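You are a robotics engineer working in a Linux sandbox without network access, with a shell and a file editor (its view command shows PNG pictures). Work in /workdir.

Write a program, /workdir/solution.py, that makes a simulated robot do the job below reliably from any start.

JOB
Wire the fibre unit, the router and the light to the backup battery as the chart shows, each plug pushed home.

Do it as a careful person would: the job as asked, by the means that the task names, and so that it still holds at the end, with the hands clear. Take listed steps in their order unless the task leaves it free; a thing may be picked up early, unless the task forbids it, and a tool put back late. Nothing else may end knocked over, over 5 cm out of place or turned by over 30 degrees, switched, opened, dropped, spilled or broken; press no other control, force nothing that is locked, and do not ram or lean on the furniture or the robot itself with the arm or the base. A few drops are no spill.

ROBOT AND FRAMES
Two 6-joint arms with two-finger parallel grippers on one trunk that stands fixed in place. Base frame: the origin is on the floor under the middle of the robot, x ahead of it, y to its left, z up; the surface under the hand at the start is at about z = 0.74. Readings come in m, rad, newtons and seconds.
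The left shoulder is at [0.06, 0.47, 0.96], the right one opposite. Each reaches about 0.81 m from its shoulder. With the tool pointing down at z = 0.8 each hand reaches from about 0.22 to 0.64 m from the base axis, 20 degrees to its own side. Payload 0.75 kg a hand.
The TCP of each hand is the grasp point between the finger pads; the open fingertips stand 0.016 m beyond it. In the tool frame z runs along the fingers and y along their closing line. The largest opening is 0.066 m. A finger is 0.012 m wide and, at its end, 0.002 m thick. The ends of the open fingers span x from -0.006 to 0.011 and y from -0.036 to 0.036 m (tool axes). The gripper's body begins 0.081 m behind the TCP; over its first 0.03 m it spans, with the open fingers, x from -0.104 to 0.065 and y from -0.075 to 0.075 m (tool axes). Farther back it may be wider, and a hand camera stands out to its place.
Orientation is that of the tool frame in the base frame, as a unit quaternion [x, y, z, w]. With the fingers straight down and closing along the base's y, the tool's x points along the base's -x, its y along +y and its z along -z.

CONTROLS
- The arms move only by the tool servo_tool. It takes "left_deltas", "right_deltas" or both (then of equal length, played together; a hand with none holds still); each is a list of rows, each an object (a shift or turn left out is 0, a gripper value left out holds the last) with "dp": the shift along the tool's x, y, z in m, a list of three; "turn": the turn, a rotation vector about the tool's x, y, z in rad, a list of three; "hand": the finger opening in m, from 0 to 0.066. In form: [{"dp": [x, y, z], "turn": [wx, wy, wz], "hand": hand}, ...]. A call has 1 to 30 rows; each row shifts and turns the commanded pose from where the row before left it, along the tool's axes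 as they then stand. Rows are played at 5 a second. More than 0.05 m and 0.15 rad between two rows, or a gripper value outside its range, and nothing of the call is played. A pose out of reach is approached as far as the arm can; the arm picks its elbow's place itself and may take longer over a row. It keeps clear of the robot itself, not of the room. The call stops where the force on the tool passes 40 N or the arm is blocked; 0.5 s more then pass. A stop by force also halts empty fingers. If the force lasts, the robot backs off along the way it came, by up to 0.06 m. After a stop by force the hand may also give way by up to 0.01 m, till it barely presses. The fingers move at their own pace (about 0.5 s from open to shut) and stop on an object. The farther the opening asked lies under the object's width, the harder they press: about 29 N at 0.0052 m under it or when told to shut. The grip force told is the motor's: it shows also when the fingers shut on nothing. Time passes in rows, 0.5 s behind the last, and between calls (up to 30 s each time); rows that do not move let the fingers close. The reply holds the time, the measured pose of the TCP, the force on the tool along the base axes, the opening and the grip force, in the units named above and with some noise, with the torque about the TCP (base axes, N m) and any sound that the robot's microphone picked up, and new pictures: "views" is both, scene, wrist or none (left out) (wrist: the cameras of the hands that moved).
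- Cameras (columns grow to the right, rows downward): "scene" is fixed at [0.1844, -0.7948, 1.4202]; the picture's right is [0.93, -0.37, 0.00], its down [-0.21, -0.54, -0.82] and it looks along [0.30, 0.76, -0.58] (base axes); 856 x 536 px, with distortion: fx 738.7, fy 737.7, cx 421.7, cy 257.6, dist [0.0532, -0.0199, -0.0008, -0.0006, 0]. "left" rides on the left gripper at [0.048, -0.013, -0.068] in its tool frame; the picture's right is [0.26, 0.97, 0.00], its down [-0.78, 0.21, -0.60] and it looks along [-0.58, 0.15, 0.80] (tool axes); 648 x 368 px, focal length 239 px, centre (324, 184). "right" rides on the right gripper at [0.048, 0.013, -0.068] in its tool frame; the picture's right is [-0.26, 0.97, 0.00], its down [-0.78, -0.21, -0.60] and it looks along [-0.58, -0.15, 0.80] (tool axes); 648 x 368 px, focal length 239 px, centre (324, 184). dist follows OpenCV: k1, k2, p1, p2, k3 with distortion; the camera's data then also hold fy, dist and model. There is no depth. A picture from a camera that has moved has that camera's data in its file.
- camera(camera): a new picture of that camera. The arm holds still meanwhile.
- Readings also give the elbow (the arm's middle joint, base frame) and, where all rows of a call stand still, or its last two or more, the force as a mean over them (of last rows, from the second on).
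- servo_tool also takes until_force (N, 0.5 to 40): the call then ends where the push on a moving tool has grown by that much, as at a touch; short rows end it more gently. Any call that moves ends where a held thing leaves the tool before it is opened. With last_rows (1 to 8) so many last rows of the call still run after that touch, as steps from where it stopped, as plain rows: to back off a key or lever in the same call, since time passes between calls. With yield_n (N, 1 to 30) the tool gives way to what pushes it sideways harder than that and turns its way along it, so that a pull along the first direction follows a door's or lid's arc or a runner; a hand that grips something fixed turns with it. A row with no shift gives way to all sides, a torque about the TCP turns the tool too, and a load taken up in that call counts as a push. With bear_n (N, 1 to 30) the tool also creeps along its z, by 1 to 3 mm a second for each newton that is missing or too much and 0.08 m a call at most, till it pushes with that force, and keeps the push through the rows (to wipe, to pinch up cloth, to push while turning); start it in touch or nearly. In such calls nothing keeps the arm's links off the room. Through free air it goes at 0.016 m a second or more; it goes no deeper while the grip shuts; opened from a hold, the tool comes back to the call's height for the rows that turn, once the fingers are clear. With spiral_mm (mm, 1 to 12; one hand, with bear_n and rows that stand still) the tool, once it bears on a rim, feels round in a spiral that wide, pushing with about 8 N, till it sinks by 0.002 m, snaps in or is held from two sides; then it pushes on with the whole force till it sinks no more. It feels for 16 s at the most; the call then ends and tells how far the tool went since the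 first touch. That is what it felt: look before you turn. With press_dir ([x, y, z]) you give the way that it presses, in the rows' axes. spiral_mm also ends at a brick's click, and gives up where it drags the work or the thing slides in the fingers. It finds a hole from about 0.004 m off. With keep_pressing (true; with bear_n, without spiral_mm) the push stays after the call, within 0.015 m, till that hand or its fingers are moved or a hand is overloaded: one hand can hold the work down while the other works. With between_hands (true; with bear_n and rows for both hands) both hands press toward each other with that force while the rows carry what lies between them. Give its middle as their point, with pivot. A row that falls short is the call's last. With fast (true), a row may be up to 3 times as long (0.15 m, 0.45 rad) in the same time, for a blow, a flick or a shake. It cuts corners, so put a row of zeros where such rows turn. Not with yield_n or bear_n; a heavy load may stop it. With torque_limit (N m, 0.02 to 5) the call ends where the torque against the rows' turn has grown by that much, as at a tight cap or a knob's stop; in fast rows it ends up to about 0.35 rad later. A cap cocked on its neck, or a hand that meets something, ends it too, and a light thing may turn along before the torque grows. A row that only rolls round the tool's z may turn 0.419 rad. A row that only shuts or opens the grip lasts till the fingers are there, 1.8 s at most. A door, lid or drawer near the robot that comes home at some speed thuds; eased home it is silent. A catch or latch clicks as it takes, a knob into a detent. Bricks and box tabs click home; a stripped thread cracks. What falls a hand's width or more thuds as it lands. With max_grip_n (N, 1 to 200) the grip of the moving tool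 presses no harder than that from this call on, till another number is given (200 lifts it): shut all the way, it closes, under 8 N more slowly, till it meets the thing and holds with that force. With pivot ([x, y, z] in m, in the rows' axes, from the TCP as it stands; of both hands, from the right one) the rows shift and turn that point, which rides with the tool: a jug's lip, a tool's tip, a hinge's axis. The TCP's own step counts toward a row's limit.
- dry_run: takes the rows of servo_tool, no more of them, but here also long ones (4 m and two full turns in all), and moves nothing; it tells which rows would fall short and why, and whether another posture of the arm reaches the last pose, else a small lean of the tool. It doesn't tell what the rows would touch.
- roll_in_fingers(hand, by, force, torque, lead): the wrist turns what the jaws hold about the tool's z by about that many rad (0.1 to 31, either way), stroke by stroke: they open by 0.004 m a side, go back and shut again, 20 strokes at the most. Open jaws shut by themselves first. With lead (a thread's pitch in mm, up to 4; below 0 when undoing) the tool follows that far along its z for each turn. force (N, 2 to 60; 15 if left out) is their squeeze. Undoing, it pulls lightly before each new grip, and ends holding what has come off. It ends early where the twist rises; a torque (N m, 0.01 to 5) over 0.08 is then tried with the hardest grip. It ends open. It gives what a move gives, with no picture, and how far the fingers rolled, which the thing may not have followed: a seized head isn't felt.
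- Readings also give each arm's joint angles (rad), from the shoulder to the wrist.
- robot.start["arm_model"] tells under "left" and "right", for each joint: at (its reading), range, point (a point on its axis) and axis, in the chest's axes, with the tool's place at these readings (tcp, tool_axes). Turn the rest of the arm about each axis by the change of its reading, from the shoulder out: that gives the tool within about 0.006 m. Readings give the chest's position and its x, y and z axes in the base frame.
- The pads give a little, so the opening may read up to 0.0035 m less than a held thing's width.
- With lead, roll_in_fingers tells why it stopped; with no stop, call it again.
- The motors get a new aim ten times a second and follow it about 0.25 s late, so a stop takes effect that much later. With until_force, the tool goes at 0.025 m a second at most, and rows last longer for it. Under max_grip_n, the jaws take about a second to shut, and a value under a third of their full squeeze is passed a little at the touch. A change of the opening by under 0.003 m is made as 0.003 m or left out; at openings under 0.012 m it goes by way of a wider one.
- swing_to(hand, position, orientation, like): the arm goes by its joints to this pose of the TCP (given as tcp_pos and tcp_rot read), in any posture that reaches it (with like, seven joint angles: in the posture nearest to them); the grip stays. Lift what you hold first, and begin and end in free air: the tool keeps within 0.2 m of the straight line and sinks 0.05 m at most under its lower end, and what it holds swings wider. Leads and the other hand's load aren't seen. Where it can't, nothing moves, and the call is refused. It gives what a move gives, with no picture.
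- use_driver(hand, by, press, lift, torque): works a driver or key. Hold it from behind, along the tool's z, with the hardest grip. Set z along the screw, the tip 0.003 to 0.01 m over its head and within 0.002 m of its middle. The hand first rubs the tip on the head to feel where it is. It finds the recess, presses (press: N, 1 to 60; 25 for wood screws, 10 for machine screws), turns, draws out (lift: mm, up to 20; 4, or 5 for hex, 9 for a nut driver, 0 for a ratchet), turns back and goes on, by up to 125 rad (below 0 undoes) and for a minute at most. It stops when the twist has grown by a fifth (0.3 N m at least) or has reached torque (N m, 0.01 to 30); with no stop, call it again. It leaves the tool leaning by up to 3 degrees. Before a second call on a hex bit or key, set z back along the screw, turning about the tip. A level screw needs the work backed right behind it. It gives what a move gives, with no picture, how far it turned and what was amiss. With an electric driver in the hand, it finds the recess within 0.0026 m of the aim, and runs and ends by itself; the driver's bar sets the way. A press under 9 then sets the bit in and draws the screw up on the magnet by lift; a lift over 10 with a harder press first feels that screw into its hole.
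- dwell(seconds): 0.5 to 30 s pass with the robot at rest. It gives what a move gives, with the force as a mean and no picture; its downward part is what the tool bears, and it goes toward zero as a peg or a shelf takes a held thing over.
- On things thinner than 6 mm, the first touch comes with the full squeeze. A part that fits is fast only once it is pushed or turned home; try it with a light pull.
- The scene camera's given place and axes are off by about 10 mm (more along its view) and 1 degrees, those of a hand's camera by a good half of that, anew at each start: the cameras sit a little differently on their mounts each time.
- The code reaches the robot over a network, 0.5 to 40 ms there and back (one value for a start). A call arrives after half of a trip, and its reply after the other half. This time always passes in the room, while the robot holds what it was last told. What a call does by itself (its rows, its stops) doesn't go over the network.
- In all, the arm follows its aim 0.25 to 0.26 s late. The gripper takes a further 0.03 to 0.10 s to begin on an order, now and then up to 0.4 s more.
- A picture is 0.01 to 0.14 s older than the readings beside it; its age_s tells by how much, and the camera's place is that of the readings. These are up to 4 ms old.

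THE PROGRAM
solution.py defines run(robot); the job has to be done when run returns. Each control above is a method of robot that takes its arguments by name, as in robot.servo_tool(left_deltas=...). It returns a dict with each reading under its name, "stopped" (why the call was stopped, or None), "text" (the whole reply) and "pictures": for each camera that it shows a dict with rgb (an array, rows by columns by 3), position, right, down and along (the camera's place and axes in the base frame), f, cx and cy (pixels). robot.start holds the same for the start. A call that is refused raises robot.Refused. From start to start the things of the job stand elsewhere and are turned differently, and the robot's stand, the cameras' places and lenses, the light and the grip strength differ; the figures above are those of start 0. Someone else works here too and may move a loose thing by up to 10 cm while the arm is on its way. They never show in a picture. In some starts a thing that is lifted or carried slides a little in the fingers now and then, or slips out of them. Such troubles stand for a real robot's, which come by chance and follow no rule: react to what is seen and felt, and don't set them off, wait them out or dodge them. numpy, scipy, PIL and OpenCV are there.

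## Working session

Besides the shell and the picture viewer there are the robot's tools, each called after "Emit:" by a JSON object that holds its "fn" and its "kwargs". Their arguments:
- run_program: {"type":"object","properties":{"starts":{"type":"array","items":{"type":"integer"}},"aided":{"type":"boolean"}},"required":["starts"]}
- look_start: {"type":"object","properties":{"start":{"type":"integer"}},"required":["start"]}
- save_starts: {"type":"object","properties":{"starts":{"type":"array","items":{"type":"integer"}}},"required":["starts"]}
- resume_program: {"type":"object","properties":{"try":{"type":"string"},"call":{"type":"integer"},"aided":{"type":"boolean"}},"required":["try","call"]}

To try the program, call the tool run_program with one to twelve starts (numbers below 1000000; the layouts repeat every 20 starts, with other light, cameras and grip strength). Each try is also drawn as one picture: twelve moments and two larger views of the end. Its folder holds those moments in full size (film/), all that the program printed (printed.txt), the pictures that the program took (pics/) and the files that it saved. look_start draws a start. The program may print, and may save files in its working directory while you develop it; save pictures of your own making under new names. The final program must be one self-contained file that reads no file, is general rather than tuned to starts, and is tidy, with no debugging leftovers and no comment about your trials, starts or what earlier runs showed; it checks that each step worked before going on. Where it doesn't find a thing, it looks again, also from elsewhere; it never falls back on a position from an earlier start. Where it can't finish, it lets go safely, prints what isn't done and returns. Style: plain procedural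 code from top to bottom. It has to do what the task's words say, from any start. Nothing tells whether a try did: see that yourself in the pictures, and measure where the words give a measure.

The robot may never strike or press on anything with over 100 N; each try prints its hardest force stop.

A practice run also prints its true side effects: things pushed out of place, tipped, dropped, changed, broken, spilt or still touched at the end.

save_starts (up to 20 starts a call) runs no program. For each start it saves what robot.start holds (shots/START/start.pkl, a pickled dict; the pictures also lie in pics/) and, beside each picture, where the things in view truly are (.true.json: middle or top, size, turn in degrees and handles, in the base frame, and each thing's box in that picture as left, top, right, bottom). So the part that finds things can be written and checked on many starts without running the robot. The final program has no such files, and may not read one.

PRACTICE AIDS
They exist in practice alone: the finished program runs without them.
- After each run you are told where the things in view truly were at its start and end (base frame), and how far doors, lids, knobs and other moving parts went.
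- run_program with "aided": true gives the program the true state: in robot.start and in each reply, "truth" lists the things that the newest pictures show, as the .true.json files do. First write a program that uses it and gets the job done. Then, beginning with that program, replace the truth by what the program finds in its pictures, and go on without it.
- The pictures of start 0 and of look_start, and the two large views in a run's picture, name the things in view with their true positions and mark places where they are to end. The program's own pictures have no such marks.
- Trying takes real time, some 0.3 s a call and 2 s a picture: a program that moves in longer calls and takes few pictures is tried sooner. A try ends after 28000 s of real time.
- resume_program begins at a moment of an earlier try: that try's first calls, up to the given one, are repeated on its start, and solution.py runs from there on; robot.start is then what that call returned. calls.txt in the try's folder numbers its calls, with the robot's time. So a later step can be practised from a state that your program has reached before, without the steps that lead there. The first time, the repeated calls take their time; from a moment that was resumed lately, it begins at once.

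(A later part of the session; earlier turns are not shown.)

View /workdir/tmp/a.png

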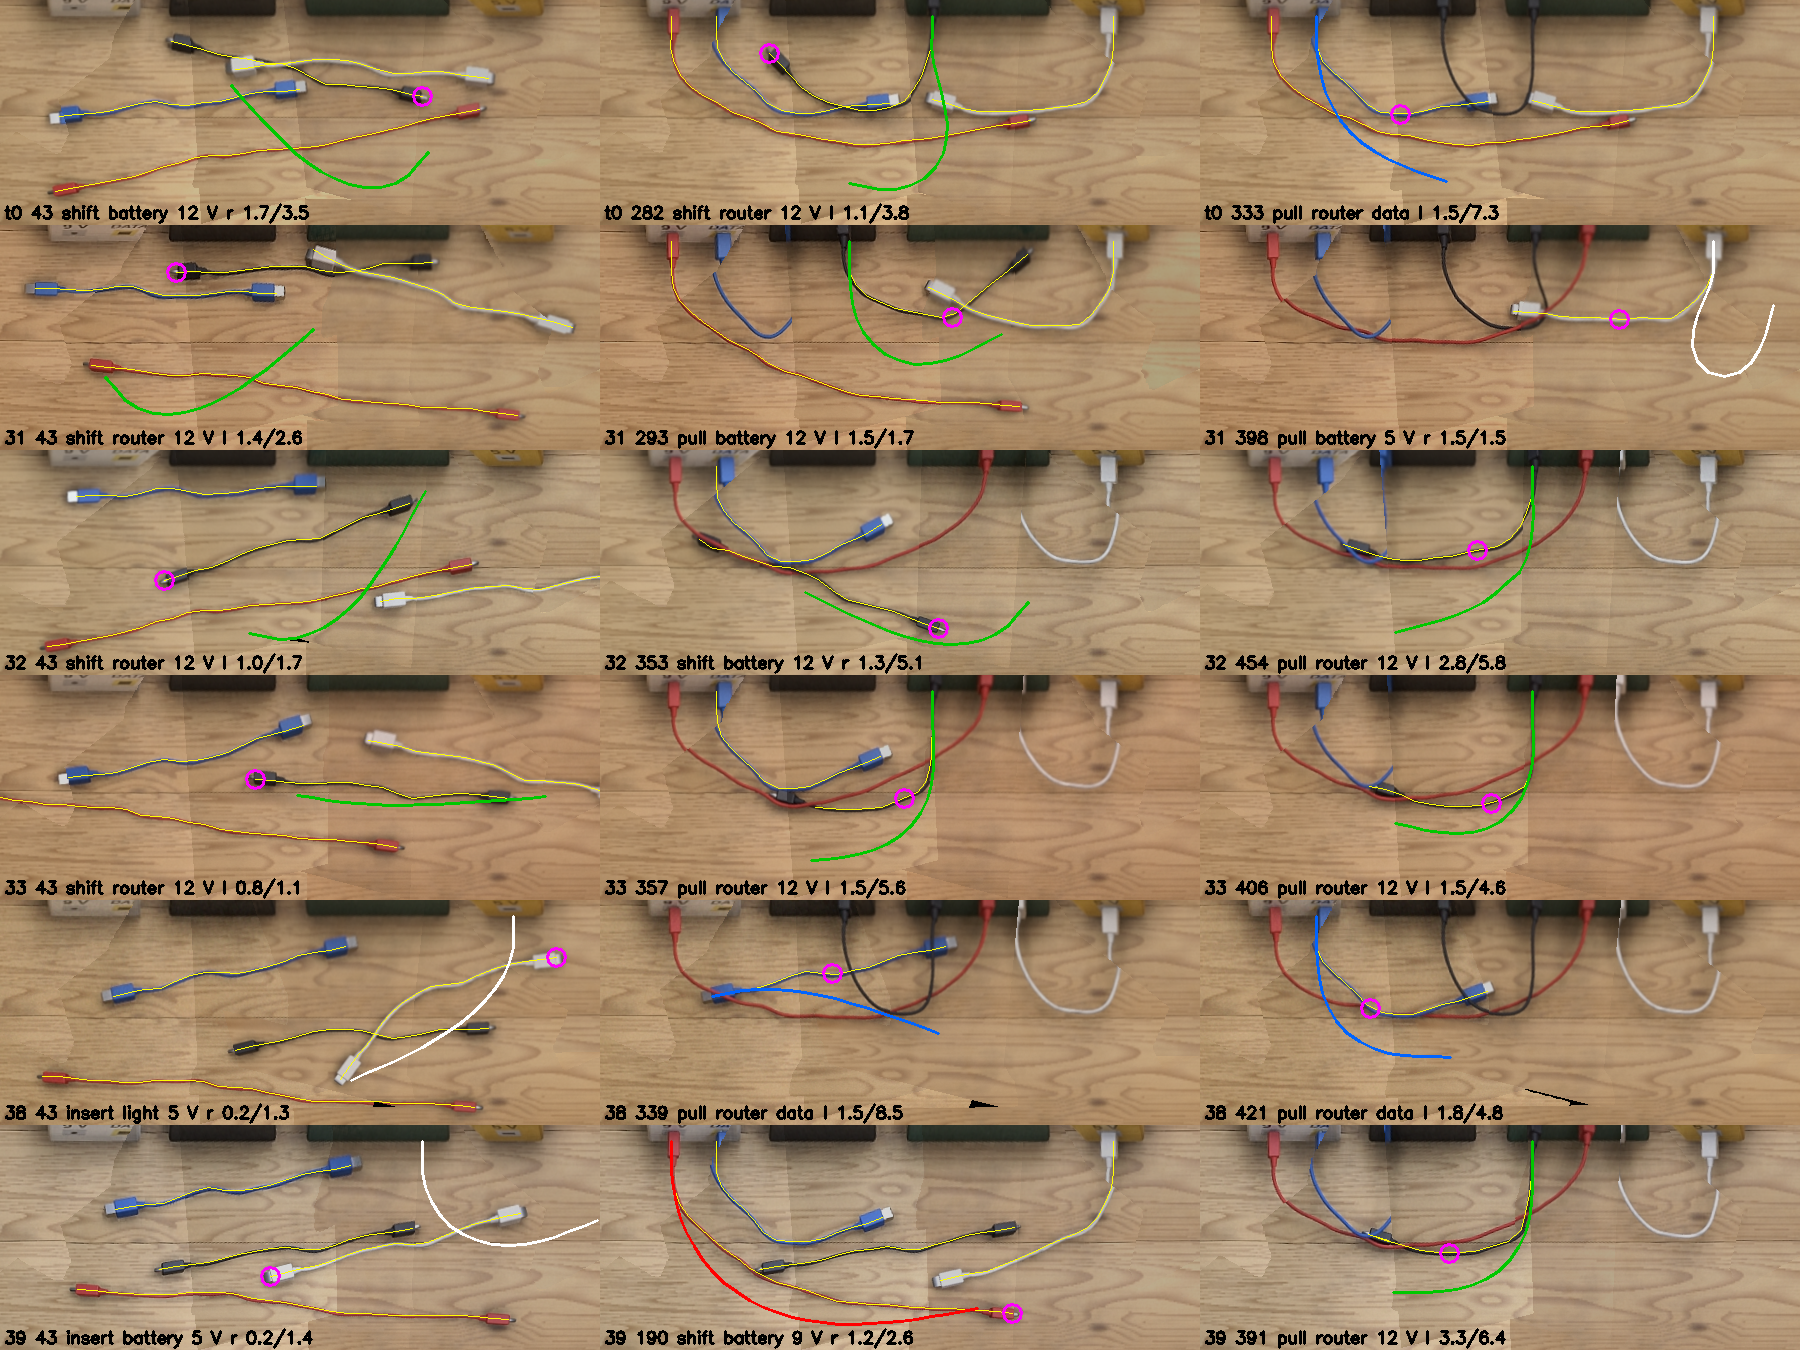

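```bash
cd /workdir && wc -l dev/v_*.py solution.py
```

```text
   148 dev/v_arm.py
   193 dev/v_core.py
   336 dev/v_job.py
   198 dev/v_lead.py
   120 dev/v_plan.py
    72 dev/v_plug.py
    99 dev/v_row.py
   257 dev/v_see.py
  1505 solution.py
  2928 total
```

```bash
cd /workdir/dev && cat v_core.py v_row.py
```

```text
import itertools

import cv2
import numpy as np
from scipy.sparse import csr_matrix
from scipy.sparse.csgraph import dijkstra
from scipy.spatial.distance import cdist
from scipy.spatial.transform import Rotation

Trouble = RuntimeError  # a step that did not go as planned


# ---------------------------------------------------------------- geometry

def unit(v):
    return v / np.linalg.norm(v, axis=-1, keepdims=True)


def frame(position=(0, 0, 0), turn=(0, 0, 0)):
    """A pose as a 4 x 4 matrix; turn is a rotation vector or a matrix."""
    pose = np.eye(4)
    turn = np.asarray(turn, float)
    pose[:3, :3] = (Rotation.from_rotvec(turn) if turn.ndim == 1 else Rotation.from_matrix(turn)).as_matrix()
    pose[:3, 3] = position
    return pose


def inv(pose):
    return np.linalg.inv(pose)


def carry(pose, points):
    """Points taken through one pose, or through each of a stack of poses."""
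    return np.asarray(points, float) @ np.swapaxes(pose[..., :3, :3], -1, -2) + (
        pose[:3, 3] if pose.ndim == 2 else pose[:, None, :3, 3])


def twist(step):
    """The pose, or the stack of poses, given by a shift and a rotation vector."""
    step = np.asarray(step, float)
    pose = np.zeros(step.shape[:-1] + (4, 4))
    pose[..., :3, :3] = Rotation.from_rotvec(step[..., 3:]).as_matrix()
    pose[..., :3, 3] = step[..., :3]
    pose[..., 3, 3] = 1
    return pose


def untwist(pose):
    return np.r_[pose[:3, 3], Rotation.from_matrix(pose[:3, :3]).as_rotvec()]


def resample(line, count):
    """So many evenly spaced points along a line of points."""
    along = np.r_[0, np.cumsum(np.linalg.norm(np.diff(line, axis=0), axis=1))]
    return np.transpose([np.interp(np.linspace(0, along[-1], count), along, values) for values in line.T])


def box(xs, ys, zs, radius=0.0):
    """A convex part: the corners of a box and the radius by which they are rounded."""
    inner = [(min(s) + radius, max(s) - radius) for s in (xs, ys, zs)]
    return np.unique(np.array(list(itertools.product(*inner)), float), axis=0), radius


def disc(x, radius, y=0.0, z=0.0):
    a = np.arange(12) * np.pi / 6
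    return np.c_[np.full(12, x), y + radius * np.cos(a), z + radius * np.sin(a)]


def rim(eye, part):
    """The edges of a convex part that form its outline from eye, with their outward normals."""
    corners, radius = part
    rays = corners - eye
    ahead = unit(unit(rays).mean(0))
    across = np.linalg.svd(ahead[None])[2][1:]
    flat = rays @ across.T / np.maximum(rays @ ahead, 1e-4)[:, None]
    across_out = np.sign(np.cross(across[0], across[1]) @ ahead)
    first = corners[cv2.convexHull(flat.astype(np.float32) * 1000, returnPoints=False).ravel()]
    second = np.roll(first, -1, 0)
    out = across_out * unit(np.cross(second - first, first - eye))
    return first + out * radius, second + out * radius, out


def covered(eye, part, points, margin=0.0):
    """Which points lie, as seen from eye, within a part's outline widened by margin (rad)."""
    first, second, out = rim(eye, part)
    rays = unit(points - eye)
    inside = (rays @ unit(np.cross(second - eye, first - eye)).T
              * np.sign(np.sum(np.cross(second - eye, first - eye) * out, 1)) < margin).all(-1)
    centre = unit(part[0].mean(0) - eye)
    spread = np.arccos(np.clip(unit(np.r_[first, second] - eye) @ centre, -1, 1)).max()
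    return inside & (rays @ centre > np.cos(spread + max(margin, 0) + 0.01))


def outline(eye, part, spacing, contrast=(0, 0, 0), weight=1.0, behind=()):
    """Rows of point, outward normal, expected colour step and weight along a part's visible outline."""
    rows = []
    for a, b, out in zip(*rim(eye, part)):
        length = np.linalg.norm(np.cross(unit(a - eye), unit(b - eye)))
        count = max(1, min(int(length / spacing), 14))
        for t in (np.arange(count) + 0.75) / (count + 0.5):
            rows.append(np.r_[a + t * (b - a), out, contrast, weight * min(1.0, length / spacing)])
    rows = np.array(rows)
    for other in behind:
        rows = rows[~covered(eye, other, rows[:, :3], 0.006)]
    return rows


# ---------------------------------------------------------------- pictures

def project(view, points):
    """Pixels of points given in the camera's frame; what lies behind it falls off the picture."""
    depth = points[..., 2:]
    pixels = points[..., :2] / np.maximum(depth, 1e-3) * view['f'] + view['centre']
    return np.where(depth > 0.02, pixels, -99.0)


def sample(image, pixels):
    flat = pixels.reshape(-1, 2).astype(np.float32)
    padded = np.r_[flat, np.zeros((-len(flat) % 512 + 512, 2), np.float32)].reshape(-1, 512, 2)
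    values = cv2.remap(image, padded, None, cv2.INTER_LINEAR, borderMode=cv2.BORDER_CONSTANT)
    return values.reshape(padded.size // 2, -1)[:len(flat)].reshape(pixels.shape[:-1] + image.shape[2:])


def find_edges(view, pose, rows, reach):
    """For each outline row: where the picture has that edge, its normal there, and whether it was in view."""
    pixels = project(view, carry(pose, rows[:, :3]))
    eye = inv(pose)[:3, 3]
    along = project(view, carry(pose, rows[:, :3] + 1e-4 * np.cross(rows[:, 3:6], unit(rows[:, :3] - eye)))) - pixels
    along = along / (np.linalg.norm(along, axis=1, keepdims=True) + 1e-9)
    normal = along[:, ::-1] * (1, -1)
    outward = project(view, carry(pose, rows[:, :3] + 1e-4 * rows[:, 3:6])) - pixels
    normal *= np.sign(np.sum(normal * outward, 1))[:, None]
    steps = np.arange(-2 * reach - 2, 2 * reach + 2.1, 0.5)
    lines = pixels[:, None] + normal[:, None] * steps[:, None]
    colours = sum(sample(view['rgb'], lines + along[:, None] * side) for side in (-1, 0, 1)) / 3
    clear = sample(view['clear'], lines) > 0.99
    change = colours[:, :-2] - colours[:, 2:]
    strength = np.linalg.norm(change, axis=2)
    expected = np.einsum('nsc,nc->ns', change, rows[:, 6:9])
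    known = np.abs(rows[:, 6:9]).sum(1, keepdims=True) > 0
    strength = np.where(known, np.maximum(expected, 0) / (np.linalg.norm(rows[:, 6:9], axis=1, keepdims=True) + 1e-9), strength)
    peak = (strength[:, 1:-1] >= strength[:, 2:]) & (strength[:, 1:-1] > strength[:, :-2]) & clear[:, :-4] & clear[:, 4:]
    best = 1 + (np.sqrt(strength[:, 1:-1]) * peak * np.exp(-0.5 * (steps[2:-2] / reach) ** 2)).argmax(1)
    index = np.arange(len(rows))
    before, at, after = (strength[index, best + k] for k in (-1, 0, 1))
    offset = steps[best + 1] + np.clip(0.25 * (before - after) / np.minimum(before - 2 * at + after, -1e-6), -0.5, 0.5)
    seen = sample(view['clear'], pixels) > 0.99
    sure = seen * peak[index, best - 1] * np.clip((at - 1.5) / 5, 0, 1)
    return pixels + normal * offset[:, None], normal, seen, sure


def fit_outline(view, prior, spread, outlines, reaches, start=None, pivot=(0, 0, 0)):
    """Fit a thing's pose in the camera's frame to the picture's edges.

    spread is how far the pose may lie from prior, along and about the thing's axes at pivot.
    Gives the pose, the share of the outline in view that lies on an edge, how much of it is in view,
    and the information that the edges gave.
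    """
    pose = prior if start is None else start
    shift = frame(pivot)
    stiffness = np.diag(1 / np.square(spread)) if np.ndim(spread) == 1 else np.linalg.inv(spread)
    for reach in reaches:
        rows = outlines(inv(pose)[:3, 3])
        found, normal, seen, sure = find_edges(view, pose, rows, reach)
        for _ in range(4):
            points = carry(pose, rows[:, :3])
            miss = np.sum((project(view, points) - found) * normal, 1)
            depth = np.maximum(points[:, 2:], 0.02)
            pull = view['f'] / depth * np.c_[normal, -np.sum(normal * points[:, :2], 1, keepdims=True) / depth]
            pull = pull @ pose[:3, :3]
            slope = np.c_[pull, np.cross(rows[:, :3] - pivot, pull)]
            weight = rows[:, 9] * sure / (1 + (miss / (0.35 * reach)) ** 2) / (0.5 * reach) ** 2
            information = slope.T @ (weight[:, None] * slope)
            away = untwist(inv(prior @ shift) @ pose @ shift)
            step = -np.linalg.solve(information + stiffness, slope.T @ (weight * miss) + stiffness @ away)
            pose = pose @ shift @ twist(step) @ inv(shift)
    amount = np.sum(rows[:, 9] * seen)
    share = np.sum(rows[:, 9] * (sure > 0.2) * (np.abs(miss) < 1.0)) / (amount + 1e-9)
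    return dict(pose=pose, share=share, amount=amount, information=information)


def search_pose(score, prior, spread, pivot=(0, 0, 0), rounds=10, count=200, seed=0):
    """The pose near prior that scores best, by sampling ever closer round the best samples."""
    random = np.random.default_rng(seed)
    shift = frame(pivot)
    root = np.diag(spread) if np.ndim(spread) == 1 else np.linalg.cholesky(spread)
    mean, cover = np.zeros(6), np.eye(6)
    for _ in range(rounds):
        steps = random.multivariate_normal(mean, cover, count)
        scores = score(prior @ shift @ twist(steps @ root.T) @ inv(shift)) - 0.003 * np.sum(steps ** 2, 1)
        best = steps[np.argsort(-scores)[:count // 8]]
        mean, cover = best.mean(0), 0.7 * np.cov(best.T) + 0.3 * cover
    return prior @ shift @ twist(root @ mean) @ inv(shift)

# ---------------------------------------------------------------- shapes of the things
# The row's frame lies on the table under the devices' fronts: x into them, y to the left, z up.
DEVICES = {  # right side, left side, depth, height, colour of the front
    'fibre': (0.2052, 0.3190, 0.080, 0.070, (200, 190, 180)),
    'router': (0.0356, 0.1678, 0.095, 0.068, (55, 50, 48)),
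    'battery': (-0.1815, -0.0033, 0.100, 0.0785, (60, 85, 60)),
    'light': (-0.2983, -0.2242, 0.072, 0.065, (170, 120, 25))}
SOCKET_HEIGHT = 0.0361
SOCKETS = {  # place along the row, the lead that the chart gives it, device, colour of its plate
    'fibre 9 V': (0.2907, 'red', 'fibre', (150, 140, 130)),
    'fibre data': (0.2345, 'blue', 'fibre', (180, 145, 60)),
    'router data': (0.1363, 'blue', 'router', (180, 145, 60)),
    'router 12 V': (0.0685, 'black', 'router', (150, 135, 120)),
    'battery 12 V': (-0.0360, 'black', 'battery', (150, 135, 120)),
    'battery 9 V': (-0.0921, 'red', 'battery', (150, 135, 120)),
    'battery 5 V': (-0.1481, 'white', 'battery', (150, 135, 120)),
    'light 5 V': (-0.2616, 'white', 'light', (150, 135, 120))}
PLATE = (0.0130, 0.0100)
HOLES = {'red': (0.0031, 0.0031), 'black': (0.0031, 0.0031), 'white': (0.00665, 0.0028), 'blue': (0.0065, 0.00445)}
ROUND = ('red', 'black')
WOOD = (190, 145, 95)
TALL_PARTS = [box((0.012, 0.06), (-0.286, -0.237), (0, 0.125)), box((0.072, 0.1), (0.036, 0.168), (0, 0.145))]  # lamp, aerials
DEVICE_PARTS = [box((0, depth), (right, left), (0.0016, height), 0.0034) for right, left, depth, height, _ in DEVICES.values()]


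def finger_parts(width):
    """Wedge and knuckle of both fingers in the tool's frame."""
    wedge = np.array([(-1.2, 0, 16.1), (-1.2, 1.6, 16.1), (8.5, 0.1, 16.4), (8.5, 1.6, 16.4),
                      (-22.5, 5.8, -42), (-22.5, 27.2, -42), (20.3, 4.9, -42), (20.3, 27.2, -42)]) / 1000
    knuckle = np.array([(18.1 + 12.5 * np.cos(a), y, -52.8 + 12.5 * np.sin(a)) for a in np.arange(12) * np.pi / 6 for y in (7, 25)]
                       + [(-20, 6, -36), (-34, 9, -75), (-34, 30, -75)]) / 1000
    return [((corners + (0, width / 2, 0)) * (1, side, 1), 0.0) for corners in (wedge, knuckle) for side in (-1, 1)]


def finger_outline(eye, width):
    rows = np.vstack([outline(eye, part, 0.015, (-1, -1, -1)) for part in finger_parts(width)[:2]])
    return rows[rows[:, 2] > -0.02]


def row_outline(eye):
    rows = []
    for y, lead, device, plate_colour in SOCKETS.values():
        if eye[0] > -0.2 * abs(eye[1] - y):
            continue
        plate, hole = (box((0, 0), (y - w, y + w), (SOCKET_HEIGHT - h, SOCKET_HEIGHT + h)) for w, h in (PLATE, HOLES[lead]))
        if lead in ROUND:
            hole = disc(0, HOLES[lead][0] * 1.02, y, SOCKET_HEIGHT), 0.0
        rows.append(outline(eye, plate, 0.018, np.subtract(plate_colour, DEVICES[device][4])))
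        rows.append(outline(eye, hole, 0.012, (-1, -1, -1)))
    for part in DEVICE_PARTS:
        nearer = [other for other in DEVICE_PARTS if abs(other[0][:, 1].mean() - eye[1]) < abs(part[0][:, 1].mean() - eye[1])]
        rows.append(outline(eye, part, 0.03, weight=0.15, behind=nearer))
    return np.vstack(rows)


def row_surface():
    """Points on the devices and on the table before them, and their rough colours."""
    points, colours = [], []
    for right, left, depth, height, colour in DEVICES.values():
        for y in np.arange(right + 0.003, left, 0.005):
            for z in np.arange(0.003, height, 0.005):
                plates = [s[3] for s in SOCKETS.values() if abs(y - s[0]) < PLATE[0] and abs(z - SOCKET_HEIGHT) < PLATE[1]]
                points.append((0, y, z))
                colours.append(plates[0] if plates else colour)
            for x in np.arange(0.004, 0.6 * depth, 0.008):
                points.append((x, y, height))
                colours.append(np.multiply(colour, 1.25))
    for y in np.arange(-0.34, 0.36, 0.005):
        beside = not any(d[0] - 0.004 < y < d[1] + 0.004 for d in DEVICES.values())
        for x in (-0.005, -0.012, -0.02) + beside * (0.003, 0.01, 0.02):
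            points.append((x, y, 0))
            colours.append(WOOD)
    return np.array(points), tones(np.array(colours))


def tones(rgb):
    """Brightness and two hues on a scale on which exposure and colour cast are mere offsets."""
    logs = np.log(np.asarray(rgb, np.float32) + 20)
    return np.stack([logs.mean(-1), 2 * (logs[..., 0] - logs[..., 1]), 1.5 * (logs[..., 1] - logs[..., 2])], -1)


ROW_POINTS, ROW_TONES = row_surface()


def row_likeness(view, prior):
    """A function that tells for poses of the row how well its colours agree with the picture."""
    image = cv2.GaussianBlur(tones(view['rgb']), (0, 0), 1.5)
    pixels = project(view, carry(prior, ROW_POINTS))
    near = np.flatnonzero((np.abs(pixels - view['centre']) < view['centre'] + 60).all(1))
    near = np.random.default_rng(0).permutation(near)[:700]

    def score(poses):
        pixels = project(view, carry(poses, ROW_POINTS[near]))
        weight = sample(view['clear'], pixels)[..., None]
        total = weight.sum(1, keepdims=True) + 1e-6
        seen, model = ((t - (t * weight).sum(1, keepdims=True) / total) * weight for t in (sample(image, pixels), ROW_TONES[near]))
        return (seen * model).sum((1, 2)) / np.sqrt((seen ** 2).sum((1, 2)) * (model ** 2).sum((1, 2)) + 400)
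    return score
```

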